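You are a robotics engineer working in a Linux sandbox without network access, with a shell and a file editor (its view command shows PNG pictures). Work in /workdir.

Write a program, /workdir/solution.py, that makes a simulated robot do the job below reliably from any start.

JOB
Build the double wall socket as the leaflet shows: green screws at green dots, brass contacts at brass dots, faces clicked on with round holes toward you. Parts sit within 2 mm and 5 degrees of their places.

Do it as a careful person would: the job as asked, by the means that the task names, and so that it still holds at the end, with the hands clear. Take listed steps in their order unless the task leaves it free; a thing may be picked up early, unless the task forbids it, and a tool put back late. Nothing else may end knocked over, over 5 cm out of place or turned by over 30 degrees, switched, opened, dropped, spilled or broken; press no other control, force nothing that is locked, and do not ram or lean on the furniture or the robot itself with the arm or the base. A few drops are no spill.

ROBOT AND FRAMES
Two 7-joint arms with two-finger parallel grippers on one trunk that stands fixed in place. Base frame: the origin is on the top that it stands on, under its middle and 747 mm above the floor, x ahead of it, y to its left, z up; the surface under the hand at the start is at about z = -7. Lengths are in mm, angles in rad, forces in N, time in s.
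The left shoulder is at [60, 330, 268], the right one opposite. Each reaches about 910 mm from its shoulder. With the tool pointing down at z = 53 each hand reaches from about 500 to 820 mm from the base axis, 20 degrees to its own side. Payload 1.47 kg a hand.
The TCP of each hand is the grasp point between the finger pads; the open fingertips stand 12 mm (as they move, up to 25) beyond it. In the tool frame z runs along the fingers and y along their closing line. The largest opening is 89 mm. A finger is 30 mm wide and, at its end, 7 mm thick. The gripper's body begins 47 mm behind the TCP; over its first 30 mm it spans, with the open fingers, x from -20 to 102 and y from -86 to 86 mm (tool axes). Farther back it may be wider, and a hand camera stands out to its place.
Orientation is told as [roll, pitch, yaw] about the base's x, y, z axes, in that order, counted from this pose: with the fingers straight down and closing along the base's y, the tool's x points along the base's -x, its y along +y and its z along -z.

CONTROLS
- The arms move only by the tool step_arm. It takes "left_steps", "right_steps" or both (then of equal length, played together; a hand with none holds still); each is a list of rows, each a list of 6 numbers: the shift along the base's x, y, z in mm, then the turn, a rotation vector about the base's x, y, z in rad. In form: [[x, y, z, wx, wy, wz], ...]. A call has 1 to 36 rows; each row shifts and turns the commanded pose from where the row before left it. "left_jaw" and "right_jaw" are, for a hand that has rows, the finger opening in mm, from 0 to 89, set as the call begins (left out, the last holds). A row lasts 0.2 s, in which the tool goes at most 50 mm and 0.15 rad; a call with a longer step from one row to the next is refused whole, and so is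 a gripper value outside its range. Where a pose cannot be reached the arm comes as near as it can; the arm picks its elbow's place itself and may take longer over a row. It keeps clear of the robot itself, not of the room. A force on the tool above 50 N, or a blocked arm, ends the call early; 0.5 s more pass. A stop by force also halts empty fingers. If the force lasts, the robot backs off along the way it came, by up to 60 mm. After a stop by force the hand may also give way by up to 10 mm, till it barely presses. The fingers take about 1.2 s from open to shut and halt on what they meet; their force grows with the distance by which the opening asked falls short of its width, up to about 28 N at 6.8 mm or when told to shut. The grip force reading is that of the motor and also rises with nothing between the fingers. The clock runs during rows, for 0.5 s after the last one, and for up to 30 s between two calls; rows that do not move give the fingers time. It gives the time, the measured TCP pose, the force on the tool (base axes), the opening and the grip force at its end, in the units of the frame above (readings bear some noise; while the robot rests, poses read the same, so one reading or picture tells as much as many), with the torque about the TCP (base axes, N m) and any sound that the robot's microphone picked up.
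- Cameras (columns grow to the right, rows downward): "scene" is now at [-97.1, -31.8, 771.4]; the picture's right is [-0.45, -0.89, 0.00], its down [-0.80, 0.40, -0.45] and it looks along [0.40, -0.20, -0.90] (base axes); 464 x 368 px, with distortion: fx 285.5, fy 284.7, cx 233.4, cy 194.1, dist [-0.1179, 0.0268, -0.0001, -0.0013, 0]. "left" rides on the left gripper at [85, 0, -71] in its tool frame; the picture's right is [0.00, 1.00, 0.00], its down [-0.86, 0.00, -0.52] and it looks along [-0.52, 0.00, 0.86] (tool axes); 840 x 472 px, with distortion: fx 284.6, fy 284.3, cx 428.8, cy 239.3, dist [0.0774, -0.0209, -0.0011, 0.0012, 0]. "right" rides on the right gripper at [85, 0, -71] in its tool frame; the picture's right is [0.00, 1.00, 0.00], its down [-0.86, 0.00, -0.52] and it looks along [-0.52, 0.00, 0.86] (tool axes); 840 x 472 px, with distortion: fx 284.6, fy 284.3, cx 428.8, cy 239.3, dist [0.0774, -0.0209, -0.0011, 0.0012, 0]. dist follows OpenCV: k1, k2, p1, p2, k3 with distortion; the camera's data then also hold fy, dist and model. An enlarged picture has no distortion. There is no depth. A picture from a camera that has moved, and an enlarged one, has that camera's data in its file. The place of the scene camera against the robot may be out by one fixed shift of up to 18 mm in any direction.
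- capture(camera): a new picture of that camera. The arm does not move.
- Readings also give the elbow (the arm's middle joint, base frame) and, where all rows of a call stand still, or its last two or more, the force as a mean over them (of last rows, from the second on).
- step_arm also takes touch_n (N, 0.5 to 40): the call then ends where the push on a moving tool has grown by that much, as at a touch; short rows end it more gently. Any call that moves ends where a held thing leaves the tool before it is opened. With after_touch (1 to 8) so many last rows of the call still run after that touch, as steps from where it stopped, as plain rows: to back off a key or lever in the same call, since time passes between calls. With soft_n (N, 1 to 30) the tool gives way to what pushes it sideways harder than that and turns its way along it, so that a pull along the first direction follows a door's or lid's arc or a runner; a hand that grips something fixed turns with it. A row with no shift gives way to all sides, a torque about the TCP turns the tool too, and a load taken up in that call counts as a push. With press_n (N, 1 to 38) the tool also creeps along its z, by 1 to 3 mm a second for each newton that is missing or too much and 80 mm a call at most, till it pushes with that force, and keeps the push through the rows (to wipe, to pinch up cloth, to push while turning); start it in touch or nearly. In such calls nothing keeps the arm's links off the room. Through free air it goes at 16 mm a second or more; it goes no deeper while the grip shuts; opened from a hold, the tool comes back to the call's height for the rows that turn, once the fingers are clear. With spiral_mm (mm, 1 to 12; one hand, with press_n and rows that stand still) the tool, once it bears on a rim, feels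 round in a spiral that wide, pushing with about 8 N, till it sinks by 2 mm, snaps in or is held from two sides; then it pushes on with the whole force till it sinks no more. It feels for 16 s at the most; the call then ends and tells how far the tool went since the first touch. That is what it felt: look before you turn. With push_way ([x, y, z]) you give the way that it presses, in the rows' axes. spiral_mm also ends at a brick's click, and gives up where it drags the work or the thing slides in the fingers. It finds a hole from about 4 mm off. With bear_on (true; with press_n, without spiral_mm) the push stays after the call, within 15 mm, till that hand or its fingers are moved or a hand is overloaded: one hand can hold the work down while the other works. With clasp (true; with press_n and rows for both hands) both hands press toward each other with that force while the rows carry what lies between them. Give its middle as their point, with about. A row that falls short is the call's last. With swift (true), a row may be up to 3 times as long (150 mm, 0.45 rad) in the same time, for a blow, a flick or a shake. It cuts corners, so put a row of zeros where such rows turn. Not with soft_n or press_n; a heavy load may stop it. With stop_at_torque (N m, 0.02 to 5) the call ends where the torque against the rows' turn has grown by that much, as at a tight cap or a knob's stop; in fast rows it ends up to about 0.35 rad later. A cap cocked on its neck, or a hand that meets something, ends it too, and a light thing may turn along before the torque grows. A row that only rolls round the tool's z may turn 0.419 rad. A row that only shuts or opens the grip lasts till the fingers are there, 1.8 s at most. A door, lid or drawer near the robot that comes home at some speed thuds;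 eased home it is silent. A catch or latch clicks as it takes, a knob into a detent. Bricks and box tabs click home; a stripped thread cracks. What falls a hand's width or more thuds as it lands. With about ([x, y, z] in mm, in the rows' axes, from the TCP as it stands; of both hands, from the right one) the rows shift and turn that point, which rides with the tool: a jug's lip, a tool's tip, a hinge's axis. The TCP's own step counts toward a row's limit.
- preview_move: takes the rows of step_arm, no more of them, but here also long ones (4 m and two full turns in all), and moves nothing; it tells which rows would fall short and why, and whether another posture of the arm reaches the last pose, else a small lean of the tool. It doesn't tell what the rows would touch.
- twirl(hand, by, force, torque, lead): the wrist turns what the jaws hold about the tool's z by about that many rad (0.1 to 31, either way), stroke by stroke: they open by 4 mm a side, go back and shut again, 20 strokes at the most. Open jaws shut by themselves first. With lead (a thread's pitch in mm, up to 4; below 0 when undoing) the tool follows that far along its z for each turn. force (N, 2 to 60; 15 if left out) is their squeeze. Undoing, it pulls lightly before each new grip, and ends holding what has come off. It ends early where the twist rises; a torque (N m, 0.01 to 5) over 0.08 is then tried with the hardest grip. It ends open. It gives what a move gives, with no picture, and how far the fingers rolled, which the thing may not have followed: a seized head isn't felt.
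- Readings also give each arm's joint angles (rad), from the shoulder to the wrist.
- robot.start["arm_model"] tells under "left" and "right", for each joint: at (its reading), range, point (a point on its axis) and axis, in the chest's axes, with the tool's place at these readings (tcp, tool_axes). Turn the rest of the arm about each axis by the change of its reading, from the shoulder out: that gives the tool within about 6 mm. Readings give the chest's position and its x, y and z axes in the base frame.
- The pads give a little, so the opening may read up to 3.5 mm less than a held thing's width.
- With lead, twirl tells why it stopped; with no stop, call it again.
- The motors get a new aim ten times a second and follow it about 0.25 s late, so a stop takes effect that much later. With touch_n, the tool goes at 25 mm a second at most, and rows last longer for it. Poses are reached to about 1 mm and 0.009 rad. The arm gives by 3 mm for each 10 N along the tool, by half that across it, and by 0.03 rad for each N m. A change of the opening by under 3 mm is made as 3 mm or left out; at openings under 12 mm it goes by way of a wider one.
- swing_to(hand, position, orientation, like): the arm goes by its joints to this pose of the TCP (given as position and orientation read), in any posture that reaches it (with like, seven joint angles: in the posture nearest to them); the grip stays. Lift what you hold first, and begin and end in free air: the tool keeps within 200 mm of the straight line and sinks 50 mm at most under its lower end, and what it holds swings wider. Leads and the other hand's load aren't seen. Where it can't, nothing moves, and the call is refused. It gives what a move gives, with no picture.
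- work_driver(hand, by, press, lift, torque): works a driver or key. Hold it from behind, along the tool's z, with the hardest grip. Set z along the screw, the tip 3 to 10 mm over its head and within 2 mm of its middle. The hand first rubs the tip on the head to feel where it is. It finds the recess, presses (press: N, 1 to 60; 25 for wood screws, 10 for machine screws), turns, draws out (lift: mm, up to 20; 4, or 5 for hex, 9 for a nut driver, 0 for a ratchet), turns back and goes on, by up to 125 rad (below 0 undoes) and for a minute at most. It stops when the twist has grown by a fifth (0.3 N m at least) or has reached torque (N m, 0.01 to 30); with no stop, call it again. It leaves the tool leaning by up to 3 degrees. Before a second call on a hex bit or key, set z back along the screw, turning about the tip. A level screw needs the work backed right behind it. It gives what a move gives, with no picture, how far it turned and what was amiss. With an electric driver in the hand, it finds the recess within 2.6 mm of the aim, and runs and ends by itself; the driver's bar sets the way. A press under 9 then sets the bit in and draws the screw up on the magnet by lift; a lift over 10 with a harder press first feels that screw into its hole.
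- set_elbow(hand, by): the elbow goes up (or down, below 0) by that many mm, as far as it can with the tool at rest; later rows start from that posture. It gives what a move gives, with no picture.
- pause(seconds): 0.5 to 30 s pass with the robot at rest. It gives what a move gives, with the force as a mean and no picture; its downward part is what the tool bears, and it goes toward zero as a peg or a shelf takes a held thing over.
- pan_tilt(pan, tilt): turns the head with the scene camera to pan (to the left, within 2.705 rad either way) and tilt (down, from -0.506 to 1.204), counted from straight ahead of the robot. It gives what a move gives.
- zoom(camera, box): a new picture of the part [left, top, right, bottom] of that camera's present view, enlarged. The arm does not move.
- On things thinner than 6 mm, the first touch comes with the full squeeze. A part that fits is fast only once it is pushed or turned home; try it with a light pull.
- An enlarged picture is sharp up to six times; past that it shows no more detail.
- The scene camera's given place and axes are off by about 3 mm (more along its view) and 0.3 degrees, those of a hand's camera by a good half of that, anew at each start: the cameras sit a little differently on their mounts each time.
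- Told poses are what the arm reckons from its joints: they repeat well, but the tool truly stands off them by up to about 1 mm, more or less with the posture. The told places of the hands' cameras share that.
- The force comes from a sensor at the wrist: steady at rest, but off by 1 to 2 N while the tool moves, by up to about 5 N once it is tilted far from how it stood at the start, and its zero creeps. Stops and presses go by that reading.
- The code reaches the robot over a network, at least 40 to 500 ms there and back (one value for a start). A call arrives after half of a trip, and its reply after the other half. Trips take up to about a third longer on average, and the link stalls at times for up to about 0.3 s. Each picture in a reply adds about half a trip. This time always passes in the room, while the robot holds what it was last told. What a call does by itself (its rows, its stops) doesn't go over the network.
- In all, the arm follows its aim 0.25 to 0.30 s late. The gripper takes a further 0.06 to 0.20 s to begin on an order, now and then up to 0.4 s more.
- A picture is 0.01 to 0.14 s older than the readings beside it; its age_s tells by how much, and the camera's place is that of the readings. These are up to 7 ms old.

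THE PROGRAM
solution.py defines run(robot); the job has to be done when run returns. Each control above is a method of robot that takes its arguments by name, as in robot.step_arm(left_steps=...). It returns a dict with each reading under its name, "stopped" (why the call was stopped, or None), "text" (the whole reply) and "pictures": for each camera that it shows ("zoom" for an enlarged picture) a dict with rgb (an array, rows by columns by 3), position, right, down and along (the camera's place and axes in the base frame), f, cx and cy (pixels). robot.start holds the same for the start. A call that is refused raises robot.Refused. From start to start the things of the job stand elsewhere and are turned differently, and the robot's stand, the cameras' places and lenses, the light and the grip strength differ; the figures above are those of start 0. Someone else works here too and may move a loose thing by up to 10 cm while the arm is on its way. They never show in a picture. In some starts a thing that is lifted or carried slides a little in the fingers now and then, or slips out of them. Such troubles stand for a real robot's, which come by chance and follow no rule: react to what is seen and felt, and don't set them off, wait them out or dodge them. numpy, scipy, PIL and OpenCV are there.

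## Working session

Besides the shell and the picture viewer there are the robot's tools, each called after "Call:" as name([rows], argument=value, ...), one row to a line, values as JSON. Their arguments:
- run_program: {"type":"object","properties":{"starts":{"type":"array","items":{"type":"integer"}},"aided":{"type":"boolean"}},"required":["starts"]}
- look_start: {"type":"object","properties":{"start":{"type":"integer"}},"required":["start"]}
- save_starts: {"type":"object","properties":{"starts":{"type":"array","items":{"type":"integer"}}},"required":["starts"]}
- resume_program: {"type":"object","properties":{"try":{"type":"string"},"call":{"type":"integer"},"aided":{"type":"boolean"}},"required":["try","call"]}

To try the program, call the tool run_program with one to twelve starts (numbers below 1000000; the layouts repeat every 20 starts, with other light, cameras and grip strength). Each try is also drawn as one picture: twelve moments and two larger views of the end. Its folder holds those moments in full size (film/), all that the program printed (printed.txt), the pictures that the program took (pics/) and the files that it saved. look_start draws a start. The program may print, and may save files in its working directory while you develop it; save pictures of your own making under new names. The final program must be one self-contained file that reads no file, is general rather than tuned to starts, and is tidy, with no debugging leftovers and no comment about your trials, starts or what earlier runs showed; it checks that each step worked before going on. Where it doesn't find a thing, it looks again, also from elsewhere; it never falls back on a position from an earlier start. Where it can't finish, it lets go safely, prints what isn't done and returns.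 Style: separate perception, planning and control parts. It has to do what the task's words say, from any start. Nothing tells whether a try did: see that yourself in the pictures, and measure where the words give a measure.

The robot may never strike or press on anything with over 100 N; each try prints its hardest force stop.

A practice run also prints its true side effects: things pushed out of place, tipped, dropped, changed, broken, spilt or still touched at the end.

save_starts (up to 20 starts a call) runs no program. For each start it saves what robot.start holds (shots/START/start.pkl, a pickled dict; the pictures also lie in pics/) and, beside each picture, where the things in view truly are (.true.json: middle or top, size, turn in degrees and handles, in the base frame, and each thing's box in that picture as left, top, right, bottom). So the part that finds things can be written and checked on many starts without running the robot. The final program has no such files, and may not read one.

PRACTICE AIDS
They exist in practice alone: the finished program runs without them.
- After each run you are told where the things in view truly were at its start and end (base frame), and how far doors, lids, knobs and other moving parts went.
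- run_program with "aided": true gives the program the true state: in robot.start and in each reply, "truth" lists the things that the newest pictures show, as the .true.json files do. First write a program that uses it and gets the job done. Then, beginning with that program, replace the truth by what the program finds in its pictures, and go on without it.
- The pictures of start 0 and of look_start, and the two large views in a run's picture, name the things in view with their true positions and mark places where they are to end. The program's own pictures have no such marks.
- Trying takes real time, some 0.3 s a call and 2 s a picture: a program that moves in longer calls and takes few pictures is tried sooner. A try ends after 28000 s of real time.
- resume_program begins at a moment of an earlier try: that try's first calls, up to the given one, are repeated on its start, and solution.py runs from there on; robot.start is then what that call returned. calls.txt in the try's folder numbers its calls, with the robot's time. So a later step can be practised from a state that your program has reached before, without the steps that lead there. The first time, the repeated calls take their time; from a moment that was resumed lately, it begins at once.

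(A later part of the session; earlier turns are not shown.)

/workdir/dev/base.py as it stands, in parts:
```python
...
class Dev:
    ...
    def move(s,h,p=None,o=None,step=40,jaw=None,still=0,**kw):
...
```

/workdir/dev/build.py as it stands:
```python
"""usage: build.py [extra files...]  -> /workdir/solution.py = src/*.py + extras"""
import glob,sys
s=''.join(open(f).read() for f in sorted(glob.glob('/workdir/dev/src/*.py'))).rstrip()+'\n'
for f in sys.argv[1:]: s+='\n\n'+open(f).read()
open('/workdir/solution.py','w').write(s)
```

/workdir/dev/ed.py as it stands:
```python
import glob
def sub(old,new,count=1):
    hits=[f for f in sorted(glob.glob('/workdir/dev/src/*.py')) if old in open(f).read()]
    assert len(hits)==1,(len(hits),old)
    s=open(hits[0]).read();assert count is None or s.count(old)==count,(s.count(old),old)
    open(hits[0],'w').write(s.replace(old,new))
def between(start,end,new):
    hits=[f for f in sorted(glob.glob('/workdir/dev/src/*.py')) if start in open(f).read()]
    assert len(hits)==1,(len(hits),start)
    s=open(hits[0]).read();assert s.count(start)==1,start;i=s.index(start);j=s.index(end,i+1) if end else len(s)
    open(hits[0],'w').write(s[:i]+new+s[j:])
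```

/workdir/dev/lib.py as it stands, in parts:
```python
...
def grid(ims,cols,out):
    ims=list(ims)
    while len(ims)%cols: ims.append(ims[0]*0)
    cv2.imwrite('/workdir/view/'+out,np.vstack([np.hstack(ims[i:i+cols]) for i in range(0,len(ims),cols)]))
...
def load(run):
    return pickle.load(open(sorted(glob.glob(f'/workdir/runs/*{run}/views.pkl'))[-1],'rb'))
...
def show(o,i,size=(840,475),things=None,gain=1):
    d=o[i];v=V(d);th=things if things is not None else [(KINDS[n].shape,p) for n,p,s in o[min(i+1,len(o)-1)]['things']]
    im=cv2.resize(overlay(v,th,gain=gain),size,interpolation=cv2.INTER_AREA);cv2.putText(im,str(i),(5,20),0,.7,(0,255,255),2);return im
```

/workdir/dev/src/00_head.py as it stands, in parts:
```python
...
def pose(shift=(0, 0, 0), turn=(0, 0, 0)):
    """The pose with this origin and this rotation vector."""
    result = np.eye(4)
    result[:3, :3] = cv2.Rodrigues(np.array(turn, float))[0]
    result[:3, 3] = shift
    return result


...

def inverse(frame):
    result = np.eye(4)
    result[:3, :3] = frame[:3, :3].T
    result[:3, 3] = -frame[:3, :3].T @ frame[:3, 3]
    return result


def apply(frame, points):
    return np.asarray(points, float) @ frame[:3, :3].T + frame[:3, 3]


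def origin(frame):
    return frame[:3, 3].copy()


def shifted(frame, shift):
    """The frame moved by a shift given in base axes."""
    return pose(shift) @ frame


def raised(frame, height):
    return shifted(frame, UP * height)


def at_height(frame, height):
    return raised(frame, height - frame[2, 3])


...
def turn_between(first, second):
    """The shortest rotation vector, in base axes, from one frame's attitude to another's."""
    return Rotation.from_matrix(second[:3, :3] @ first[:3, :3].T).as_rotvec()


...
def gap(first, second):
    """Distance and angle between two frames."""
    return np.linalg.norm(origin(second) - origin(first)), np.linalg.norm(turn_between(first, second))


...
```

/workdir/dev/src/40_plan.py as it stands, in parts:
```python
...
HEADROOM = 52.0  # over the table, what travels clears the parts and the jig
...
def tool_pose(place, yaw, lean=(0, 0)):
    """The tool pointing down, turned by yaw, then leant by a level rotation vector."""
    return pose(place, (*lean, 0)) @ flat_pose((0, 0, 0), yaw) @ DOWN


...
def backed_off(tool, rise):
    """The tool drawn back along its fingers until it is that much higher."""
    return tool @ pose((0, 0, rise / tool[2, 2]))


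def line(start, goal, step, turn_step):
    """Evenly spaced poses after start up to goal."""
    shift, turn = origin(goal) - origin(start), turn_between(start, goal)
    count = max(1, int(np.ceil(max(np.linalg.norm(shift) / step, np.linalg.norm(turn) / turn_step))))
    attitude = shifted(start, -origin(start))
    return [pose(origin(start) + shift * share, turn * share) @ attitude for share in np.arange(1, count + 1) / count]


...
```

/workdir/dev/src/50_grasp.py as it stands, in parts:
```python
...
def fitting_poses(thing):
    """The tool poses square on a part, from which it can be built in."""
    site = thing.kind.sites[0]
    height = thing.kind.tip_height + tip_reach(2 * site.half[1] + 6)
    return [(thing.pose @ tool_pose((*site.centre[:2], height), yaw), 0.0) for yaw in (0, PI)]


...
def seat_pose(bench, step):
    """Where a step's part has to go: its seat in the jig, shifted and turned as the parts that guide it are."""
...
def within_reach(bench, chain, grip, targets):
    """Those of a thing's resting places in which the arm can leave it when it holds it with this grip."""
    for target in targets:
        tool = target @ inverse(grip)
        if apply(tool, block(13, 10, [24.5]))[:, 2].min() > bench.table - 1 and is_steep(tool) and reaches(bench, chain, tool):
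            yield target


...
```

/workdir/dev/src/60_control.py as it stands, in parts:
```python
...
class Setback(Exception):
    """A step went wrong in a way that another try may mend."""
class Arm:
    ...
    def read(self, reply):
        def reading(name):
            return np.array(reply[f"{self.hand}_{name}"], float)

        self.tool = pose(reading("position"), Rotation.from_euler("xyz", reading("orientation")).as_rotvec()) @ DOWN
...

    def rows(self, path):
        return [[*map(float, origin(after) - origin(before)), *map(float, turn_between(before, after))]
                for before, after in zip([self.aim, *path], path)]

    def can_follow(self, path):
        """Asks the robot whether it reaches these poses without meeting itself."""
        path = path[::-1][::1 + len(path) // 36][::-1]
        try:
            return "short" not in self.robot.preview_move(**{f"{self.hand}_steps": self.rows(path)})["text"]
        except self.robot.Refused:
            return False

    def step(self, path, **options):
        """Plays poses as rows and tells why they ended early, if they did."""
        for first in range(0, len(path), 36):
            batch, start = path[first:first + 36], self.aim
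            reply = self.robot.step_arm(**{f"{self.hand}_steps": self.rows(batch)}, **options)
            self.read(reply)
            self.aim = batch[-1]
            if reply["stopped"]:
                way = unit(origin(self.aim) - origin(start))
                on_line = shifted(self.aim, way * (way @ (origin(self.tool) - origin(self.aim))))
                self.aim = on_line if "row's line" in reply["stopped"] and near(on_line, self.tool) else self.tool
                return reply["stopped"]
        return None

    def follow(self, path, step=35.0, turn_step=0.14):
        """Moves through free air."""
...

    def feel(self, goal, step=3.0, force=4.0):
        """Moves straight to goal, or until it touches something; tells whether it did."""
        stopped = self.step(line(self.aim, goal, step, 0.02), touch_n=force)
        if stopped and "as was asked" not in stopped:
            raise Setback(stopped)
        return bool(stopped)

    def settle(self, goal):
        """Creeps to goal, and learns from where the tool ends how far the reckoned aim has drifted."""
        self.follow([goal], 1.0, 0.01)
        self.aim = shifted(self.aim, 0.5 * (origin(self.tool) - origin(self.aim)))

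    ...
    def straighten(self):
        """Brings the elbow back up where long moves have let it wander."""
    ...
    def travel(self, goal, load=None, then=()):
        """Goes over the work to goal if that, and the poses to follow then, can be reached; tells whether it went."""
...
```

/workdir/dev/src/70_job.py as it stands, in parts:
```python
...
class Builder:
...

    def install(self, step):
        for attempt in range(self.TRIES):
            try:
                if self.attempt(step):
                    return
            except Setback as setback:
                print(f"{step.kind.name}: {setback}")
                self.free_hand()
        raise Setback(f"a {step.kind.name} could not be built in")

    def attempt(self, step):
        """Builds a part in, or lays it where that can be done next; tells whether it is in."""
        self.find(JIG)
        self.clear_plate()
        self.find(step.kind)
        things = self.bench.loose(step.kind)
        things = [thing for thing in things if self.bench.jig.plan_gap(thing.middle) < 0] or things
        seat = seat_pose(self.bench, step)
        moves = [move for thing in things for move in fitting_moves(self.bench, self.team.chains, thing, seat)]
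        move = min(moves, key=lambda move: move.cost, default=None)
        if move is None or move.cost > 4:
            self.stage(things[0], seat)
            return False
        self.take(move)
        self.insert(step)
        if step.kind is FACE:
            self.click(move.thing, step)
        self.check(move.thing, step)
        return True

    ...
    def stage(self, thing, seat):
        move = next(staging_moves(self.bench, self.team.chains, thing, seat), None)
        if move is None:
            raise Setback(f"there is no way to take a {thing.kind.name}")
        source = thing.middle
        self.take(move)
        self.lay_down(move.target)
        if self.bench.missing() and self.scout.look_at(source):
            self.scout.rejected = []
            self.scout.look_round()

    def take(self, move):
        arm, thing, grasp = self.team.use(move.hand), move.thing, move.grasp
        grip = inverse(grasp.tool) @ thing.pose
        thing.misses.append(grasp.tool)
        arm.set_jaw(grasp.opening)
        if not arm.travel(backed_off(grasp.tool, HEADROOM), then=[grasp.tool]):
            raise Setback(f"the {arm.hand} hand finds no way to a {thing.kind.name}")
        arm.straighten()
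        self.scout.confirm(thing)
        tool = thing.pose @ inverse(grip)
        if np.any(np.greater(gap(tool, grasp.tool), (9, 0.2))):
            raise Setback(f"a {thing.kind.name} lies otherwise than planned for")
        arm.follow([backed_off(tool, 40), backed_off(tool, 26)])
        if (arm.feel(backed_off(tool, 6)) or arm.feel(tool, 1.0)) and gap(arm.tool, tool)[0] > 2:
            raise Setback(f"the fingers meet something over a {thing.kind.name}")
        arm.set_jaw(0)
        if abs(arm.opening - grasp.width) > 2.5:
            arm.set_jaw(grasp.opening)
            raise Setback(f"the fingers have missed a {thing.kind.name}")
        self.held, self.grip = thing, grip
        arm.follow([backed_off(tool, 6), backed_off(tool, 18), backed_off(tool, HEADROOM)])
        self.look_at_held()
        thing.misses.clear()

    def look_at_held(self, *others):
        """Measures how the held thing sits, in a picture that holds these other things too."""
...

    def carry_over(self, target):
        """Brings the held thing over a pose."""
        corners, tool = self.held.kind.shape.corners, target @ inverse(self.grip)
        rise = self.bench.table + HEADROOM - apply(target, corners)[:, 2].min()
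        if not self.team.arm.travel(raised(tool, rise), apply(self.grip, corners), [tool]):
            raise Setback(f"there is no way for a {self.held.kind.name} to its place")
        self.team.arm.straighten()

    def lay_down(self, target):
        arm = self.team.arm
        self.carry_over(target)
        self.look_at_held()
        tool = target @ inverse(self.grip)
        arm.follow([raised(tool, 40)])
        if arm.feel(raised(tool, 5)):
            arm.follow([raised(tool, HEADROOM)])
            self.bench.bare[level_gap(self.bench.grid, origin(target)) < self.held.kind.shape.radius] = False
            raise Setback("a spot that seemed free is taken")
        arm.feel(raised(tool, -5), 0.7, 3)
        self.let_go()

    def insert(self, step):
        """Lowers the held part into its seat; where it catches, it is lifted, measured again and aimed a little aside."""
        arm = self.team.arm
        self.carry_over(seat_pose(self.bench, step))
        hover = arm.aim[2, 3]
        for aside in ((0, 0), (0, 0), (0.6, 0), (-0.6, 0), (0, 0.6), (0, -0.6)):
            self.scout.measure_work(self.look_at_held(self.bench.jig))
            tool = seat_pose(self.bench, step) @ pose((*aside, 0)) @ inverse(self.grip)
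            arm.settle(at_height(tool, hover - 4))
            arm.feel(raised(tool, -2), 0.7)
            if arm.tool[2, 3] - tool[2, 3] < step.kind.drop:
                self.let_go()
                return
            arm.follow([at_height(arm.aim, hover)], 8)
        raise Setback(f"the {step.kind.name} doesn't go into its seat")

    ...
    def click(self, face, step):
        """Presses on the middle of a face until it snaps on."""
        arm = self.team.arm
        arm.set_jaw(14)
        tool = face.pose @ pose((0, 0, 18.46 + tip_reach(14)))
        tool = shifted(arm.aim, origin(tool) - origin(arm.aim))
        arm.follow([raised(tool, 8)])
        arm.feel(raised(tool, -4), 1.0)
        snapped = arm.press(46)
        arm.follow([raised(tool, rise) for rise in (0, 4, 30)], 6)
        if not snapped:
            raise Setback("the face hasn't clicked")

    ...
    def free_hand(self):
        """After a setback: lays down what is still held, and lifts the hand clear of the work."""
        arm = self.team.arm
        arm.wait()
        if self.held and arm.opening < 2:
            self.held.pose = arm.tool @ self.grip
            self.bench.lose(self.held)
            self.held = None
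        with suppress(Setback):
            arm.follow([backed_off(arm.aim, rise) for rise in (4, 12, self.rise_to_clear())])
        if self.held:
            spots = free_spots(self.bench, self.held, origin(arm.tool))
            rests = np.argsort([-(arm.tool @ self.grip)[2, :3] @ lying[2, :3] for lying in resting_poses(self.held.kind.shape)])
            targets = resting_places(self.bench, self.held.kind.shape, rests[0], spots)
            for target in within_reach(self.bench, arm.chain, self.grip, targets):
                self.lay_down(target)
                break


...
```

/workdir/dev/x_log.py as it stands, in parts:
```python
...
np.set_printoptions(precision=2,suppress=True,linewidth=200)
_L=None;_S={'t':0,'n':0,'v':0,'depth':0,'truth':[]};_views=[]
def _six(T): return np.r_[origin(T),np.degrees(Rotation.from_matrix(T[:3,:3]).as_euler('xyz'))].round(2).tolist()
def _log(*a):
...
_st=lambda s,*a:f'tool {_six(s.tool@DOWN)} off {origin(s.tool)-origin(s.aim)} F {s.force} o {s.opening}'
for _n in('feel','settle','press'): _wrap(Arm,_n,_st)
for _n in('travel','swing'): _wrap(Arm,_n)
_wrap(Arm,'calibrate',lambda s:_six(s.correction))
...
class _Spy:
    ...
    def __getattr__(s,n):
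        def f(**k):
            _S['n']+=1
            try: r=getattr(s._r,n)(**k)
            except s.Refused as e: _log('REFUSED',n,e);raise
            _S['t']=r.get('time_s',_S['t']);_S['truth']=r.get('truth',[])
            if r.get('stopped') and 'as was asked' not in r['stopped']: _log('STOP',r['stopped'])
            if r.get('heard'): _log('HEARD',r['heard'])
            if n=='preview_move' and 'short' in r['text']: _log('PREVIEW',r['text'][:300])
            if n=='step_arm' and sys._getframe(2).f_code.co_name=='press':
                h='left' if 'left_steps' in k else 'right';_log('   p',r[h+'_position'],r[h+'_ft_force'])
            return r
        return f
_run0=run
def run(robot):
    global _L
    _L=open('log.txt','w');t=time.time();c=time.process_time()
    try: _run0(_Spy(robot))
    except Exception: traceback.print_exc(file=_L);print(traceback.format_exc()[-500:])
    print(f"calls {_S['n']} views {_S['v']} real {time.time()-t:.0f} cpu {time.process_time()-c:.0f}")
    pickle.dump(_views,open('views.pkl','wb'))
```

```bash
cd /workdir; sed -n '/!insert/,$p' runs/016_start12/log.txt | cut -c1-170 | grep -v ">measure\|>feel\|>settle" | (head -42; echo ...; tail -22)
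```

```text
 136  248.4 v51     !insert the bracket doesn't go into its seat
 136  248.4 v51    !attempt the bracket doesn't go into its seat
 136  248.4 v51   >free_hand
 138  252.0 v51    >lay_down [470.0, 120.0, -2.46, 0.0, 0.0, -8.99]
 138  252.0 v51     >carry_over [470.0, 120.0, -2.46, 0.0, 0.0, -8.99]
 138  252.0 v51      >travel [477.89, 106.48, 78.5, -179.79, -1.03, 171.45] (188, 3) .
 140  254.9 v51      <travel True 
 141  254.9 v52        fit bracket fit[470.17, 119.68, 49.06, 0.05, -0.15, -8.68] s0.68 n209 d [ 0.  -0.2 -0.2 -0.   0.2  0.2]
 141  254.9 v52     <measure_grip [9.26, 12.15, 29.23, -179.83, 0.83, -179.8] 
 143  259.7 v52     <feel False tool [477.5, 106.3, 31.6, 0.0, 0.8, -9.0] off [-0.23 -0.29 -0.07] F [0.  0.3 0.2] o 4.8
 144  262.9 v52     <feel True tool [477.8, 106.2, 26.8, -0.11, 0.69, -9.0] off [ 0.07 -0.39  0.  ] F [0.1 0.4 0.3] o 4.8
 144  262.9 v52     >let_go
 146  266.5 v52   >attempt bracket(0, 26.0, 0)
 146  266.5 v52    >take left bracket@[470.19, 119.65, -2.34, 0.05, -0.15, -9.2] tool[476.0, 105.92, 25.85, 0.05, -0.15, -9.2] w4.6 o20.6 c-1.24 ->[332.95, 247.17, 8.68, 
 147  268.0 v52     >travel [475.86, 105.9, 77.85, 179.95, 0.15, 170.8]
 149  270.1 v52     <travel True 
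 149  270.1 v52     >confirm bracket@[470.19, 119.65, -2.34, 0.05, -0.15, -9.2]
 150  270.1 v53        fit bracket fit[470.19, 119.85, -2.44, -0.07, 0.01, -9.0] s0.77 n333 d [-0.   0.2 -0.1 -0.1  0.2  0.2]
 150  270.1 v53        fit bracket fit[470.21, 119.86, -2.5, 0.04, 0.01, 171.01] s0.66 n320 d [ 0.  -0.2 -0.2  0.1 -0.1  0.2]
 150  270.1 v53        looks bracket True brass:0.84 warm:0.76 table:0.03 mark 1.00
 152  274.3 v53     <feel False tool [476.4, 106.2, 31.0, 0.23, 0.0, -9.0] off [ 0.27  0.04 -0.74] F [-0.1  0.6  0.2] o 20.8
 153  276.3 v53     <feel False tool [476.2, 105.9, 25.3, 0.23, 0.0, -9.0] off [ 0.07 -0.26 -0.44] F [-0.2  0.2  0.2] o 20.8
 156  279.5 v54        fit bracket fit[470.15, 119.62, 49.59, 0.18, -0.13, -9.25] s0.65 n207 d [-0.1 -0.1  0.5 -0.  -0.1 -0.3]
 156  279.5 v54     <measure_grip [8.12, 12.49, 27.66, 179.95, 0.13, -179.74] 
 156  279.5 v54    >insert bracket(0, 26.0, 0)
 156  279.5 v54     >carry_over [332.95, 247.17, 8.68, 0.01, -0.26, -8.99]
 156  279.5 v54      >travel [339.02, 233.57, 77.36, 179.94, 0.13, 171.26] (188, 3) .
 158  282.9 v54      <travel True 
 159  282.9 v55        fit bracket fit[332.63, 246.2, 48.3, 0.19, -0.16, -9.17] s0.64 n203 d [ 0.3 -0.3 -0.1  0.  -0.  -0. ]
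 159  282.9 v55     <measure_grip [7.86, 12.22, 27.75, 179.96, 0.17, -179.71] 
 159  282.9 v55        fit jig fit[328.94, 221.29, 8.75, -0.04, -0.27, -9.01] s0.65 n900 d [ 0.1 -0.2  0.1 -0.  -0.  -0. ]
 159  282.9 v55        fit jig fit[328.93, 221.3, 8.77, -0.03, -0.26, -9.01] s0.65 n900 d [-0.  0.  0.  0.  0. -0.]
 159  282.9 v55     <measure_work None jig [328.93, 221.3, 8.77, -0.03, -0.26, -9.01] 
 160  285.5 v55     <settle None tool [338.4, 232.8, 72.7, 0.23, 0.0, -9.0] off [-0.24 -0.45 -0.33] F [-0.2  0.4  0.2] o 4.8
 162  296.3 v55     <feel True tool [339.1, 233.0, 43.4, 0.23, 0.0, -9.0] off [ 0.28 -0.6  -0.01] F [-0.2  0.7  0.4] o 4.8
 164  298.3 v56        fit bracket fit[332.23, 246.48, 49.39, 0.35, -0.17, -9.18] s0.64 n204 d [-0.  -0.  -0.5  0.2 -0.   0.1]
 164  298.3 v56     <measure_grip [7.89, 12.18, 28.26, -179.88, 0.17, -179.81] 
 164  298.3 v56        fit jig fit[328.87, 221.24, 8.81, -0.03, -0.11, -9.0] s0.65 n900 d [-0.  -0.1  0.  -0.   0.1  0. ]
 164  298.3 v56        fit jig fit[328.88, 221.24, 8.81, -0.04, -0.11, -9.0] s0.65 n900 d [ 0. -0. -0. -0.  0. -0.]
 164  298.3 v56     <measure_work None jig [328.88, 221.24, 8.81, -0.04, -0.11, -9.0] 
 165  300.9 v56     <settle None tool [338.1, 233.1, 73.1, 0.23, 0.0, -9.0] off [-0.41 -0.32 -0.13] F [-0.1  0.5 -0.2] o 4.8
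 167  311.6 v56     <feel True tool [338.6, 233.1, 43.5, 0.23, 0.0, -9.0] off [-0.23 -0.57 -0.01] F [-0.4  0.8  0.8] o 4.8
...
 231  472.5 v68     <measure_grip [7.14, 12.36, 28.99, -179.95, 1.91, -179.54] 
 231  472.5 v68        fit jig fit[331.32, 220.68, 6.31, 1.36, -0.24, -8.64] s0.19 n900 d [-0.2 -0.2 -0.7  1.4 -0.   0.2]
 231  472.5 v68      !measure_work the jig isn't seen
 231  472.5 v68     !insert the jig isn't seen
 231  472.5 v68    !attempt the jig isn't seen
 231  472.5 v68   >free_hand
 233  476.4 v68    >lay_down [110.0, 110.0, -2.46, 0.0, 0.0, -9.34]
 233  476.4 v68     >carry_over [110.0, 110.0, -2.46, 0.0, 0.0, -9.34]
 233  476.4 v68      >travel [116.1, 96.55, 78.29, -179.96, -1.91, 171.12] (188, 3) .
 233  476.4 v68      <travel False 
 233  476.4 v68      !carry_over there is no way for a bracket to its place
 233  476.4 v68     !lay_down there is no way for a bracket to its place
 233  476.4 v68    !free_hand there is no way for a bracket to its place
 233  476.4 v68   !install there is no way for a bracket to its place
 233  476.4 v68  >free_hand
 235  480.0 v68   >lay_down [110.0, 110.0, -2.46, 0.0, 0.0, -9.34]
 235  480.0 v68    >carry_over [110.0, 110.0, -2.46, 0.0, 0.0, -9.34]
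 235  480.0 v68     >travel [116.1, 96.55, 78.29, -179.96, -1.91, 171.12] (188, 3) .
 235  480.0 v68     <travel False 
 235  480.0 v68     !carry_over there is no way for a bracket to its place
 235  480.0 v68    !lay_down there is no way for a bracket to its place
 235  480.0 v68   !free_hand there is no way for a bracket to its place
```

```bash
cd /workdir; grep "fit jig\|<feel\|<settle" runs/016_start12/log.txt | tail -34 | cut -c1-150; cd dev; python3 - <<'E'
from lib import *
o=load('016_start12')
grid([show(o,i) for i in(44,46,67,68)],2,'a.png')
E
```

```text
 172  327.1 v57     <feel True tool [339.2, 232.9, 43.4, 0.23, 0.0, -9.0] off [-0.16 -0.82 -0.01] F [-0.2  0.7  0.9] o 4.8
 174  329.1 v58        fit jig fit[329.0, 221.4, 8.94, -0.04, -0.08, -9.01] s0.67 n900 d [ 0.1  0.2  0.2 -0.  -0.  -0. ]
 174  329.1 v58        fit jig fit[329.0, 221.41, 8.94, -0.04, -0.08, -9.01] s0.67 n900 d [-0.  0.  0.  0.  0.  0.]
 175  331.6 v58     <settle None tool [337.6, 232.9, 73.5, 0.23, -0.11, -9.0] off [-0.3  -0.48  0.07] F [0.3 0.3 0. ] o 4.8
 177  342.8 v58     <feel True tool [338.1, 232.7, 43.5, 0.23, -0.11, -9.0] off [-0.03 -1.05 -0.01] F [0.  0.4 0.5] o 4.8
 179  344.8 v59        fit jig fit[328.97, 221.39, 8.95, -0.05, -0.11, -9.02] s0.65 n900 d [-0. -0.  0. -0. -0. -0.]
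 179  344.8 v59        fit jig fit[328.97, 221.4, 8.95, -0.04, -0.12, -9.02] s0.65 n900 d [-0.  0.  0.  0. -0.  0.]
 180  347.3 v59     <settle None tool [338.6, 233.4, 72.8, 0.23, -0.11, -9.0] off [-0.2  -0.53 -0.28] F [-0.1  0.4 -0.3] o 4.8
 182  358.3 v59     <feel True tool [339.3, 233.9, 43.3, 0.29, -0.11, -8.88] off [ 0.35 -0.44 -0.  ] F [0.2 2.3 0.6] o 4.8
 184  360.3 v60        fit jig fit[328.96, 221.5, 8.73, -0.01, -0.2, -9.03] s0.65 n900 d [-0.   0.1 -0.2  0.  -0.1 -0. ]
 184  360.3 v60        fit jig fit[329.05, 221.47, 8.65, -0.01, -0.27, -9.02] s0.65 n900 d [ 0.1 -0.  -0.1  0.  -0.1  0. ]
 185  362.8 v60     <settle None tool [338.7, 232.5, 73.0, 0.23, -0.11, -9.0] off [-0.16 -0.28 -0.18] F [-0.2  0.3  0. ] o 4.8
 187  373.8 v60     <feel True tool [339.2, 231.9, 43.4, 0.23, -0.17, -9.0] off [ 0.21 -1.1  -0.01] F [-0.5  0.5  1.1] o 4.8
 195  387.2 v61     <feel False tool [475.9, 105.1, 30.4, -0.0, 0.29, -9.0] off [-0.22 -1.32 -0.08] F [0.  0.4 0.2] o 4.8
 196  390.3 v61     <feel True tool [475.5, 105.1, 25.1, -0.0, 0.29, -9.0] off [-0.62 -1.32  0.  ] F [0.2 0.3 0.2] o 4.8
 204  401.4 v62     <feel False tool [474.6, 103.3, 31.7, 0.17, -0.23, -8.88] off [-0.88 -1.56 -0.1 ] F [0.  0.2 0.2] o 20.8
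 205  403.4 v62     <feel False tool [474.6, 103.3, 25.8, 0.17, -0.23, -8.88] off [-0.88 -1.56 -0.  ] F [0.2 0.1 0. ] o 20.8
 211  410.0 v64        fit jig fit[329.07, 221.27, 9.09, -0.03, -0.12, -9.02] s0.65 n900 d [ 0.  -0.2  0.4 -0.   0.2  0. ]
 211  410.0 v64        fit jig fit[329.08, 221.27, 9.09, -0.03, -0.13, -9.02] s0.65 n900 d [ 0. -0.  0.  0. -0. -0.]
 212  412.5 v64     <settle None tool [337.4, 232.7, 74.1, 0.11, -0.52, -8.48] off [-0.34 -0.71  0.09] F [ 0.   0.4 -0.1] o 4.8
 214  423.8 v64     <feel True tool [337.5, 232.5, 43.4, 0.11, -0.52, -8.48] off [-0.5  -1.48 -0.03] F [0.3 0.3 0.4] o 4.8
 216  425.8 v65        fit jig fit[329.02, 221.4, 8.95, -0.06, -0.12, -9.02] s0.67 n821 d [-0.1  0.1 -0.1 -0.   0.   0. ]
 216  425.8 v65        fit jig fit[329.01, 221.4, 8.96, -0.04, -0.2, -9.02] s0.65 n782 d [-0.  -0.   0.   0.  -0.1  0. ]
 217  428.3 v65     <settle None tool [336.9, 232.9, 73.3, -0.11, -0.11, -8.54] off [-0.63 -0.57 -0.31] F [-0.1  0.2 -0.5] o 4.8
 219  439.1 v65     <feel True tool [337.5, 232.5, 43.2, -0.11, -0.11, -8.54] off [-0.53 -1.43 -0.03] F [-0.2  0.3  0.7] o 4.8
 221  441.1 v66        fit jig fit[329.26, 221.42, 8.7, 0.02, -0.41, -8.99] s0.67 n640 d [ 0.2  0.1 -0.3  0.1 -0.2  0. ]
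 221  441.1 v66        fit jig fit[329.67, 221.35, 8.59, 0.0, -0.33, -9.03] s0.56 n518 d [ 0.4 -0.  -0.1 -0.   0.1 -0. ]
 222  443.7 v66     <settle None tool [338.3, 232.4, 73.9, 0.29, 0.0, -8.54] off [-0.4  -0.79 -0.01] F [ 0.1  0.5 -0.1] o 4.8
 224  454.9 v66     <feel True tool [338.3, 232.4, 43.4, 0.29, 0.0, -8.54] off [-0.7  -1.4  -0.03] F [0.3 0.3 0.4] o 4.8
 226  457.0 v67        fit jig fit[331.39, 221.06, 8.07, -0.02, -0.3, -8.99] s0.41 n515 d [ 1.6 -0.  -0.5 -0.   0.   0. ]
 226  457.0 v67        fit jig fit[331.71, 220.83, 7.13, -0.09, -0.24, -8.87] s0.33 n625 d [ 0.3 -0.2 -0.9 -0.1  0.1  0.1]
 227  459.4 v67     <settle None tool [337.0, 233.3, 74.4, 0.29, 0.0, -8.54] off [-0.59 -0.8   0.24] F [ 0.1  0.4 -0.1] o 4.8
 229  470.4 v67     <feel True tool [337.8, 233.9, 43.1, -0.11, -0.11, -9.0] off [-0.2  -0.75 -0.02] F [0.4 0.6 0.6] o 4.8
 231  472.5 v68        fit jig fit[331.32, 220.68, 6.31, 1.36, -0.24, -8.64] s0.19 n900 d [-0.2 -0.2 -0.7  1.4 -0.   0.2]
```

View /workdir/view/a.png

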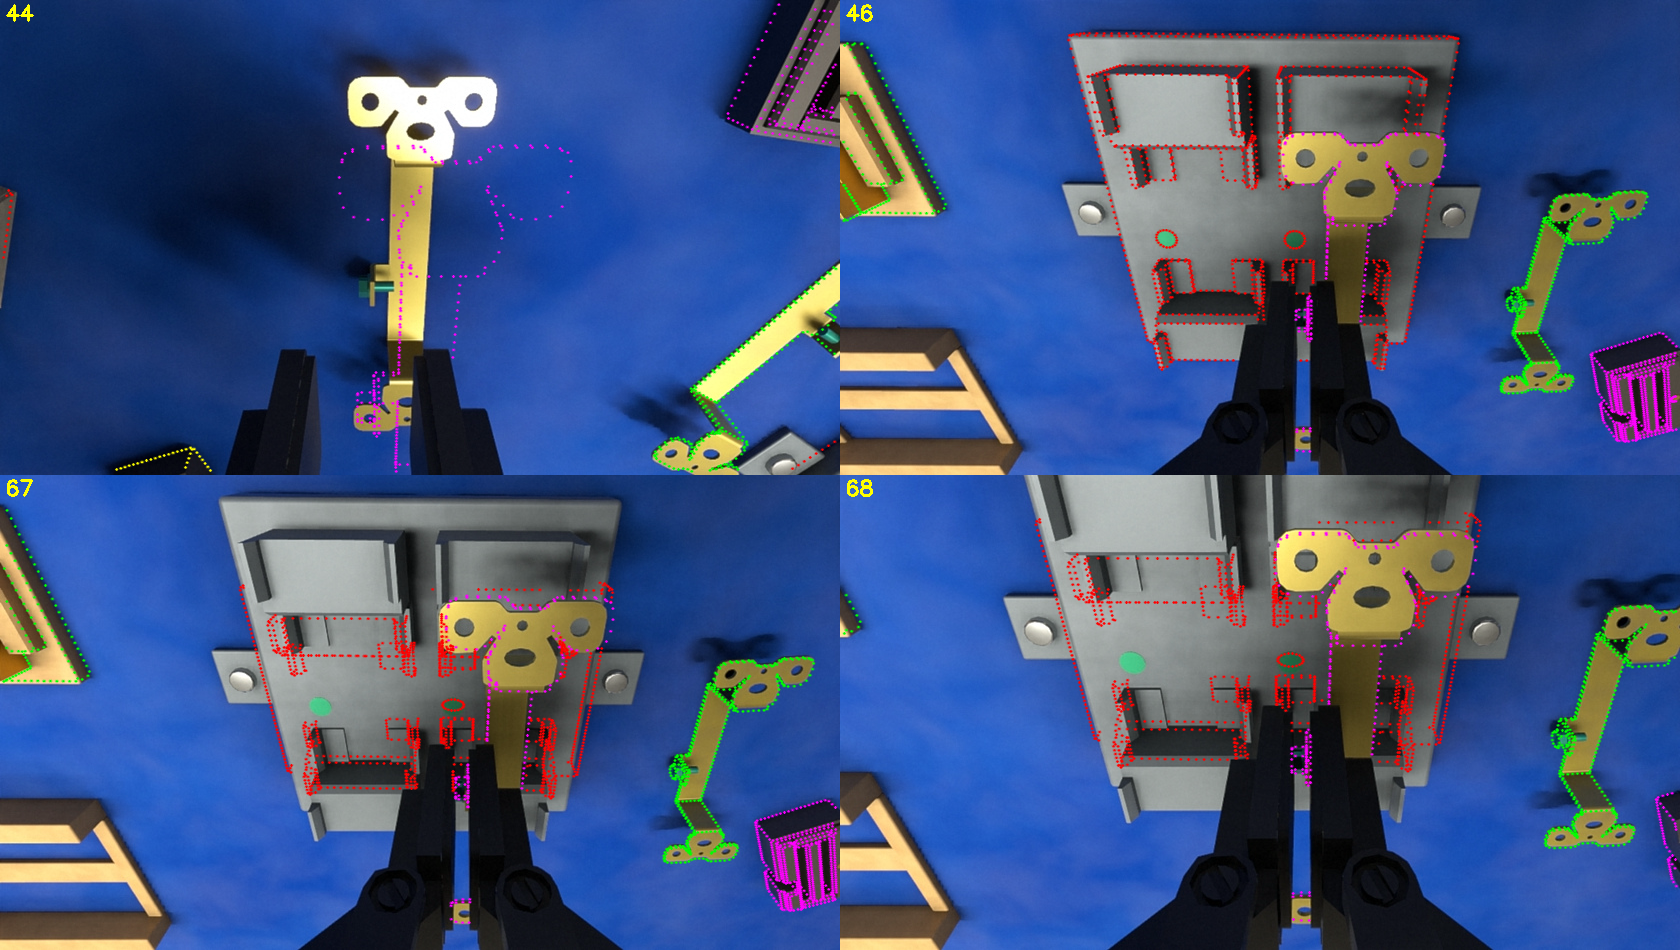

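```bash
cd /workdir/dev; python3 - <<'E'
from ed import *
between("def inverse(frame):","def apply(",'''def inverse(frame):
    return np.linalg.inv(frame)


''')
sub("tool_pose((*site.centre[:2], height), yaw)","tool_pose((0, site.centre[1], height), yaw)")
between("    def rows(self, path):","    def can_follow",'''    def rows(self, path):
        """The steps along a path, in whole tenths of a millimetre and thousandths of a radian, so that none is lost."""
        rows, reached = [], self.aim
        for goal in path:
            shift, turn = (origin(goal) - origin(reached)).round(1), turn_between(reached, goal).round(3)
            rows.append([*map(float, shift), *map(float, turn)])
            reached = pose(origin(reached) + shift, turn) @ shifted(reached, -origin(reached))
        return {f"{self.hand}_steps": rows}, reached

''')
sub('''self.robot.preview_move(**{f"{self.hand}_steps": self.rows(path)})''','''self.robot.preview_move(**self.rows(path)[0])''')
sub('''            batch, start = path[first:first + 36], self.aim
            reply = self.robot.step_arm(**{f"{self.hand}_steps": self.rows(batch)}, **options)
            self.read(reply)
            self.aim = batch[-1]
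''','''            (rows, reached), start = self.rows(path[first:first + 36]), self.aim
            reply = self.robot.step_arm(**rows, **options)
            self.read(reply)
            self.aim = reached
''')
between("    def feel(self","    def settle",'''    def feel(self, *legs, force=4.0):
        """Moves along legs (goal, length of a row) until it touches something; tells whether it did."""
        starts = [self.aim, *[goal for goal, _ in legs]]
        stopped = self.step([tool for start, (goal, step) in zip(starts, legs) for tool in line(start, goal, step, 0.03)],
                            touch_n=force)
        if stopped and "as was asked" not in stopped:
            raise Setback(stopped)
        return bool(stopped)

''')
sub('''        arm.follow([backed_off(tool, 40), backed_off(tool, 26)])
        if (arm.feel(backed_off(tool, 6)) or arm.feel(tool, 1.0)) and gap(arm.tool, tool)[0] > 2:''','''        arm.settle(backed_off(tool, HEADROOM - 4))
        if arm.feel((backed_off(tool, 5), 5), (tool, 1)) and gap(arm.tool, tool)[0] > 2:''')
sub('''        self.look_at_held()
        thing.misses.clear()''','''        thing.misses.clear()''')
sub('''        arm.follow([raised(tool, 40)])
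        if arm.feel(raised(tool, 5)):
''','''        arm.feel((raised(tool, 40), 5), (raised(tool, 5), 3), (raised(tool, -5), 0.7), force=3)
        if arm.tool[2, 3] > tool[2, 3] + 4:
''')
sub('''        arm.feel(raised(tool, -5), 0.7, 3)
''','')
sub("arm.feel(raised(tool, -2), 0.7)","arm.feel((at_height(tool, hover - 7), 1.5), (raised(tool, -2), 1))")
sub('''        arm.follow([raised(tool, 8)])
        arm.feel(raised(tool, -4), 1.0)''','''        arm.follow([raised(tool, 8)])
        arm.feel((raised(tool, -4), 1))''')
between("    def carry_over(self","        self.look_at_held()\n        tool = target",'''    def carry_over(self, targets):
        """Brings the held thing over the first of these poses to which there is a way, and returns that."""
        arm, corners = self.team.arm, self.held.kind.shape.corners
        for target in targets:
            tool = target @ inverse(self.grip)
            rise = self.bench.table + HEADROOM - apply(target, corners)[:, 2].min()
            if arm.travel(raised(tool, rise), apply(self.grip, corners), [tool]):
                arm.straighten()
                return target
        raise Setback(f"there is no way for a {self.held.kind.name} to its place")

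    def lay_down(self, targets):
        arm = self.team.arm
        target = self.carry_over(targets)
''')
sub("self.lay_down(move.target)","self.lay_down([move.target])")
sub("self.carry_over(seat_pose(self.bench, step))","self.carry_over([seat_pose(self.bench, step)])")
sub('''            for target in within_reach(self.bench, arm.chain, self.grip, targets):
                self.lay_down(target)
                break
''','''            self.lay_down(within_reach(self.bench, arm.chain, self.grip, targets))
''')
between("    def install(self","    def attempt(self",'''    def install(self, step):
        upset = False
        for _ in range(self.TRIES):
            try:
                if upset:
                    self.free_hand()
                upset = False
                if self.attempt(step):
                    return
            except Setback as setback:
                print(f"Setback: {setback}.")
                upset = True
        raise Setback(f"a {step.kind.name} could not be built in")

''')
s=open('x_log.py').read()
s=s.replace("            _S['n']+=1\n","            _S['n']+=1;t0=time.time()\n").replace("            _S['t']=r.get","            _T[n]=_T.get(n,0)+time.time()-t0\n            _S['t']=r.get").replace("_L=None;","_T={};_L=None;")
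s=s.replace("    pickle.dump(_views","    _log(_T)\n    pickle.dump(_views").replace("for _n in('feel','settle','press')","for _n in('feel','settle','press','swing')").replace("for _n in('travel','swing')","for _n in('travel',)")
s=s.replace("_run0=run\n","_run0=run\nBuilder.TRIES=4\n")
open('x_log.py','w').write(s)
E
python3 build.py x_log.py
```

```text
(no output)
```

Call:
run_program(starts=[12,7,10,8,3,19])

```text
start 12: the program ran to its end; ended at 711 s after 349 calls; force stops 0; side effects: none; picture: runs/017_start12/film.png
truly, at the start (base frame, mm): socket bracket middle [383.0, 338.0, 8.0], turned -5.0 degrees; socket back middle [461.0, 397.0, 6.0], turned 18.0 degrees; tinned contact middle [266.0, 14.0, 13.0], turned -9.0 degrees; socket bracket middle [355.0, 459.0, 8.0], turned -154.0 degrees; socket back middle [215.0, 481.0, 6.0], turned 47.0 degrees; brass contact middle [270.0, 44.0, 13.0], turned -9.0 degrees; wall plate middle [199.0, -123.0, 13.0], turned -35.0 degrees; socket face middle [423.0, -141.0, 7.0], turned -102.0 degrees; socket face middle [291.0, 583.0, 7.0], turned -178.0 degrees; leaflet middle [658.0, 175.0, 130.0], turned -98.0 degrees; zinc bracket middle [407.0, -246.0, 8.0], turned 5.0 degrees; zinc bracket middle [273.0, -216.0, 8.0], turned 70.0 degrees
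truly, at the end (base frame, mm): socket bracket middle [333.0, 247.0, 20.0], turned -9.0 degrees; socket back middle [333.0, 248.0, 19.0], turned -9.0 degrees; socket bracket middle [325.0, 196.0, 20.0], turned -9.0 degrees; socket back middle [325.0, 197.0, 19.0], turned -9.0 degrees; brass contact middle [327.0, 201.0, 24.0], turned 171.0 degrees; tinned contact middle [324.0, 191.0, 24.0], turned 171.0 degrees; wall plate middle [260.0, 431.0, 0.0], turned -99.0 degrees; socket face middle [423.0, -141.0, 7.0], turned -102.0 degrees; socket face middle [291.0, 583.0, 7.0], turned -178.0 degrees; zinc bracket middle [187.0, -870.0, 8.0], turned -107.0 degrees; zinc bracket middle [328.0, -745.0, 8.0], turned -19.0 degrees; zinc bracket middle [331.0, -665.0, 8.0], turned 165.0 degrees; bare zinc bracket middle [311.0, -823.0, 8.0], turned 162.0 degrees
Setback: a face is no longer where it was.
Setback: a face is no longer where it was.
Setback: there is no way to take a face.
Setback: there is no way to take a face.
Stopped: a face could not be built in. Not built in: face, face, wall plate.
calls 349 views 101 real 657 cpu 44

start 7: the program ran to its end; ended at 550 s after 294 calls; force stops 0; side effects: none; picture: runs/017_start7/film.png
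truly, at the start (base frame, mm): socket bracket middle [229.0, 111.0, 0.0], turned 25.0 degrees; socket back middle [445.0, -130.0, -2.0], turned 178.0 degrees; brass contact middle [264.0, -180.0, 5.0], turned -8.0 degrees; tinned contact middle [255.0, -239.0, 5.0], turned -8.0 degrees; socket bracket middle [220.0, 190.0, 0.0], turned 173.0 degrees; socket back middle [485.0, 177.0, -2.0], turned 135.0 degrees; brass contact middle [259.0, -210.0, 5.0], turned -8.0 degrees; tinned contact middle [251.0, -269.0, 5.0], turned -8.0 degrees; wall plate middle [275.0, -415.0, 9.0], turned -158.0 degrees; socket face middle [252.0, -336.0, -1.0], turned -20.0 degrees; socket face middle [457.0, -20.0, -1.0], turned -140.0 degrees; zinc bracket middle [344.0, -506.0, 0.0], turned -11.0 degrees; leaflet middle [616.0, -102.0, 123.0], turned -100.0 degrees; zinc bracket middle [229.0, -468.0, 0.0], turned 57.0 degrees; zinc bracket middle [391.0, -588.0, 0.0], turned 180.0 degrees
truly, at the end (base frame, mm): socket bracket middle [313.0, -57.0, 12.0], turned -8.0 degrees; socket back middle [320.0, -5.0, 12.0], turned -8.0 degrees; brass contact middle [315.0, -51.0, 17.0], turned 172.0 degrees; tinned contact middle [313.0, -61.0, 17.0], turned 172.0 degrees; socket bracket middle [320.0, -5.0, 12.0], turned -8.0 degrees; socket back middle [313.0, -56.0, 12.0], turned -8.0 degrees; brass contact middle [321.0, 0.0, 17.0], turned 172.0 degrees; tinned contact middle [320.0, -10.0, 17.0], turned 171.0 degrees; wall plate middle [130.0, -99.0, -7.0], turned 82.0 degrees; socket face middle [252.0, -336.0, -1.0], turned -20.0 degrees; socket face middle [457.0, -20.0, -1.0], turned -140.0 degrees; zinc bracket middle [353.0, -744.0, 0.0], turned -14.0 degrees; bare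 zinc bracket middle [370.0, -665.0, 0.0], turned -5.0 degrees
Setback: a brass contact is no longer where it was.
Setback: a brass contact is no longer where it was.
Setback: the tinned contact sits 2.0 mm and 0.6 degrees off.
Setback: there is no way to take a tinned contact.
Setback: there is no way to take a tinned contact.
Setback: there is no way to take a tinned contact.
Stopped: a tinned contact could not be built in. Not built in: tinned contact, face, face, wall plate.
calls 294 views 92 real 508 cpu 21

start 10: the program ran to its end; ended at 727 s after 340 calls; force stops 0; side effects: none; picture: runs/017_start10/film.png
truly, at the start (base frame, mm): socket bracket middle [289.0, 355.0, 2.0], turned 15.0 degrees; socket back middle [415.0, 334.0, 0.0], turned -38.0 degrees; socket bracket middle [245.0, 461.0, 2.0], turned 173.0 degrees; socket back middle [327.0, 585.0, 0.0], turned 108.0 degrees; wall plate middle [171.0, -188.0, 8.0], turned -130.0 degrees; socket face middle [350.0, -193.0, 1.0], turned 77.0 degrees; socket face middle [398.0, 545.0, 1.0], turned -117.0 degrees; leaflet middle [595.0, 104.0, 124.0], turned -95.0 degrees; zinc bracket middle [404.0, -281.0, 2.0], turned 9.0 degrees
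truly, at the end (base frame, mm): socket bracket middle [299.0, 206.0, 14.0], turned -5.0 degrees; socket back middle [299.0, 206.0, 13.0], turned -5.0 degrees; socket bracket middle [294.0, 154.0, 14.0], turned -5.0 degrees; socket back middle [293.0, 155.0, 13.0], turned -5.0 degrees; wall plate middle [164.0, -196.0, 7.0], turned -122.0 degrees; socket face middle [293.0, 155.0, 27.0], turned -5.0 degrees; socket face middle [299.0, 206.0, 27.0], turned -5.0 degrees; zinc bracket middle [355.0, -703.0, 2.0], turned 169.0 degrees; zinc bracket middle [358.0, -784.0, 2.0], turned -15.0 degrees
Setback: the fingers meet something over a wall plate.
Setback: the fingers meet something over a wall plate.
Setback: the fingers have missed a wall plate.
Setback: a wall plate lies otherwise than planned for.
Stopped: a wall plate could not be built in. Not built in: wall plate.
calls 340 views 88 real 675 cpu 24

start 8: the program ran to its end; ended at 532 s after 327 calls; force stops 0; side effects: ws tinned2 is still touched; picture: runs/017_start8/film.png
truly, at the start (base frame, mm): socket bracket middle [197.0, 174.0, 5.0], turned -3.0 degrees; socket back middle [390.0, 343.0, 3.0], turned 95.0 degrees; tinned contact middle [222.0, -190.0, 10.0], turned -7.0 degrees; socket bracket middle [308.0, 239.0, 5.0], turned -168.0 degrees; socket back middle [391.0, 70.0, 3.0], turned -121.0 degrees; brass contact middle [226.0, -161.0, 10.0], turned -7.0 degrees; tinned contact middle [219.0, -220.0, 10.0], turned -7.0 degrees; wall plate middle [269.0, -321.0, -3.0], turned 154.0 degrees; socket face middle [51.0, -207.0, 4.0], turned -163.0 degrees; socket face middle [148.0, 71.0, 4.0], turned -144.0 degrees; leaflet middle [564.0, 28.0, 127.0], turned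 -107.0 degrees; zinc bracket middle [372.0, -446.0, 5.0], turned 7.0 degrees; zinc bracket middle [257.0, -447.0, 5.0], turned 80.0 degrees; zinc bracket middle [366.0, -535.0, 5.0], turned -179.0 degrees; zinc bracket middle [177.0, -449.0, 5.0], turned -86.0 degrees
truly, at the end (base frame, mm): socket bracket middle [275.0, -7.0, 17.0], turned -7.0 degrees; socket back middle [275.0, -7.0, 16.0], turned -7.0 degrees; brass contact middle [284.0, 50.0, 21.0], turned -6.0 degrees; tinned contact middle [323.0, 180.0, -3.0], turned -7.0 degrees; socket bracket middle [282.0, 45.0, 17.0], turned -7.0 degrees; socket back middle [283.0, 45.0, 16.0], turned -6.0 degrees; brass contact middle [277.0, -2.0, 21.0], turned -7.0 degrees; tinned contact middle [230.0, 171.0, 51.0], turned -7.0 degrees; wall plate middle [120.0, -59.0, -3.0], turned 128.0 degrees; socket face middle [51.0, -207.0, 4.0], turned -163.0 degrees; socket face middle [148.0, 71.0, 4.0], turned -144.0 degrees; leaflet middle [564.0, 28.0, 127.0], turned -107.0 degrees; zinc bracket middle [332.0, -692.0, 5.0], turned -13.0 degrees; zinc bracket middle [311.0, -866.0, 5.0], turned 167.0 degrees; bare zinc bracket middle [347.0, -614.0, 5.0], turned -4.0 degrees
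Setback: the tinned contact doesn't go into its seat.
Setback: the fingers have missed a tinned contact.
Setback: a tinned contact is no longer where it was.
Setback: the tinned contact doesn't go into its seat.
Stopped: a tinned contact could not be built in. Not built in: tinned contact, tinned contact, face, face, wall plate.
calls 327 views 84 real 537 cpu 18

start 3: the program ran to its end; ended at 182 s after 117 calls; force stops 0; side effects: none; picture: runs/017_start3/film.png
truly, at the start (base frame, mm): socket bracket middle [275.0, 214.0, 1.0], turned 23.0 degrees; socket back middle [208.0, 402.0, -1.0], turned -105.0 degrees; brass contact middle [299.0, -109.0, 6.0], turned 12.0 degrees; tinned contact middle [311.0, -168.0, 6.0], turned 12.0 degrees; socket bracket middle [239.0, 324.0, 1.0], turned -168.0 degrees; socket back middle [161.0, 117.0, -1.0], turned -73.0 degrees; brass contact middle [305.0, -139.0, 6.0], turned 12.0 degrees; tinned contact middle [317.0, -198.0, 6.0], turned 12.0 degrees; wall plate middle [229.0, -414.0, 13.0], turned 49.0 degrees; socket face middle [141.0, -402.0, 0.0], turned -156.0 degrees; socket face middle [367.0, 458.0, 0.0], turned 92.0 degrees; leaflet middle [522.0, 183.0, 123.0], turned -97.0 degrees; zinc bracket middle [534.0, -362.0, 1.0], turned 26.0 degrees; zinc bracket middle [294.0, -407.0, 1.0], turned 121.0 degrees
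truly, at the end (base frame, mm): socket bracket middle [275.0, 214.0, 1.0], turned 23.0 degrees; brass contact middle [299.0, -109.0, 6.0], turned 12.0 degrees; tinned contact middle [311.0, -168.0, 6.0], turned 12.0 degrees; socket bracket middle [239.0, 324.0, 1.0], turned -168.0 degrees; socket back middle [161.0, 117.0, -1.0], turned -73.0 degrees; brass contact middle [305.0, -139.0, 6.0], turned 12.0 degrees; tinned contact middle [317.0, -198.0, 6.0], turned 12.0 degrees; wall plate middle [109.0, -140.0, -7.0], turned -123.0 degrees; socket face middle [141.0, -402.0, 0.0], turned -156.0 degrees; socket face middle [367.0, 458.0, 0.0], turned 92.0 degrees
Setback: the right hand finds no way to a bracket.
Setback: the right hand finds no way to a bracket.
Setback: the right hand finds no way to a bracket.
Setback: the right hand finds no way to a bracket.
Stopped: a bracket could not be built in. Not built in: bracket, bracket, back, back, brass contact, brass contact, tinned contact, tinned contact, face, face, wall plate.
calls 117 views 39 real 160 cpu 12

start 19: the program ran to its end; ended at 620 s after 357 calls; force stops 0; side effects: none; picture: runs/017_start19/film.png
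truly, at the start (base frame, mm): socket bracket middle [186.0, 13.0, 2.0], turned 8.0 degrees; socket back middle [455.0, 167.0, 0.0], turned -22.0 degrees; brass contact middle [289.0, -267.0, 7.0], turned 4.0 degrees; tinned contact middle [293.0, -327.0, 7.0], turned 4.0 degrees; socket bracket middle [397.0, 97.0, 2.0], turned -175.0 degrees; socket back middle [177.0, -152.0, 0.0], turned -17.0 degrees; brass contact middle [291.0, -297.0, 7.0], turned 4.0 degrees; tinned contact middle [295.0, -356.0, 7.0], turned 4.0 degrees; wall plate middle [437.0, -180.0, -6.0], turned -96.0 degrees; socket face middle [416.0, -452.0, 1.0], turned 170.0 degrees; socket face middle [271.0, 243.0, 1.0], turned -163.0 degrees; zinc bracket middle [488.0, -550.0, 2.0], turned 18.0 degrees; leaflet middle [632.0, -64.0, 124.0], turned -83.0 degrees; zinc bracket middle [369.0, -572.0, 2.0], turned 86.0 degrees; zinc bracket middle [289.0, -582.0, 2.0], turned -80.0 degrees; zinc bracket middle [498.0, -639.0, 2.0], turned -168.0 degrees
truly, at the end (base frame, mm): socket bracket middle [308.0, -84.0, 14.0], turned 4.0 degrees; socket back middle [309.0, -83.0, 13.0], turned 4.0 degrees; brass contact middle [309.0, -78.0, 18.0], turned 4.0 degrees; tinned contact middle [310.0, -89.0, 18.0], turned 3.0 degrees; socket bracket middle [312.0, -136.0, 14.0], turned 4.0 degrees; socket back middle [312.0, -137.0, 13.0], turned 4.0 degrees; brass contact middle [313.0, -131.0, 18.0], turned 4.0 degrees; tinned contact middle [392.0, 23.0, -6.0], turned 4.0 degrees; wall plate middle [621.0, -410.0, -6.0], turned 94.0 degrees; socket face middle [416.0, -452.0, 1.0], turned 170.0 degrees; socket face middle [271.0, 243.0, 1.0], turned -163.0 degrees; zinc bracket middle [289.0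, -582.0, 2.0], turned -80.0 degrees
Setback: the tinned contact doesn't go into its seat.
Setback: the tinned contact doesn't go into its seat.
Setback: a spot that seemed free is taken.
Setback: the fingers have missed a tinned contact.
Stopped: a tinned contact could not be built in. Not built in: tinned contact, face, face, wall plate.
calls 357 views 84 real 658 cpu 18
```

```bash
cd /workdir; tail -qn1 runs/017*/log.txt
```

```text
 340  727.0 v87  {'capture': 1.9779856204986572, 'step_arm': 503.7137339115143, 'preview_move': 15.611438751220703, 'zoom': 96.79332852363586, 'swing_to': 30.1343195438385}
 349  710.8 v100 {'capture': 1.7619407176971436, 'step_arm': 462.5235230922699, 'preview_move': 12.376480340957642, 'zoom': 107.206707239151, 'swing_to': 26.771179676055908}
 357  620.0 v83  {'capture': 1.5797367095947266, 'step_arm': 548.5673289299011, 'preview_move': 7.026304244995117, 'zoom': 68.74661707878113, 'swing_to': 11.944974422454834}
 117  181.4 v38  {'capture': 1.6744458675384521, 'step_arm': 86.48625898361206, 'preview_move': 4.775820016860962, 'zoom': 43.018099784851074, 'swing_to': 7.251346826553345}
 294  549.9 v91  {'capture': 1.6638405323028564, 'step_arm': 373.2391903400421, 'preview_move': 10.958428382873535, 'zoom': 88.32287955284119, 'swing_to': 12.36360788345337}
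 327  531.9 v83  {'capture': 1.5621342658996582, 'step_arm': 428.95465993881226, 'preview_move': 6.234951019287109, 'zoom': 68.2774908542633, 'swing_to': 13.010645627975464}
```

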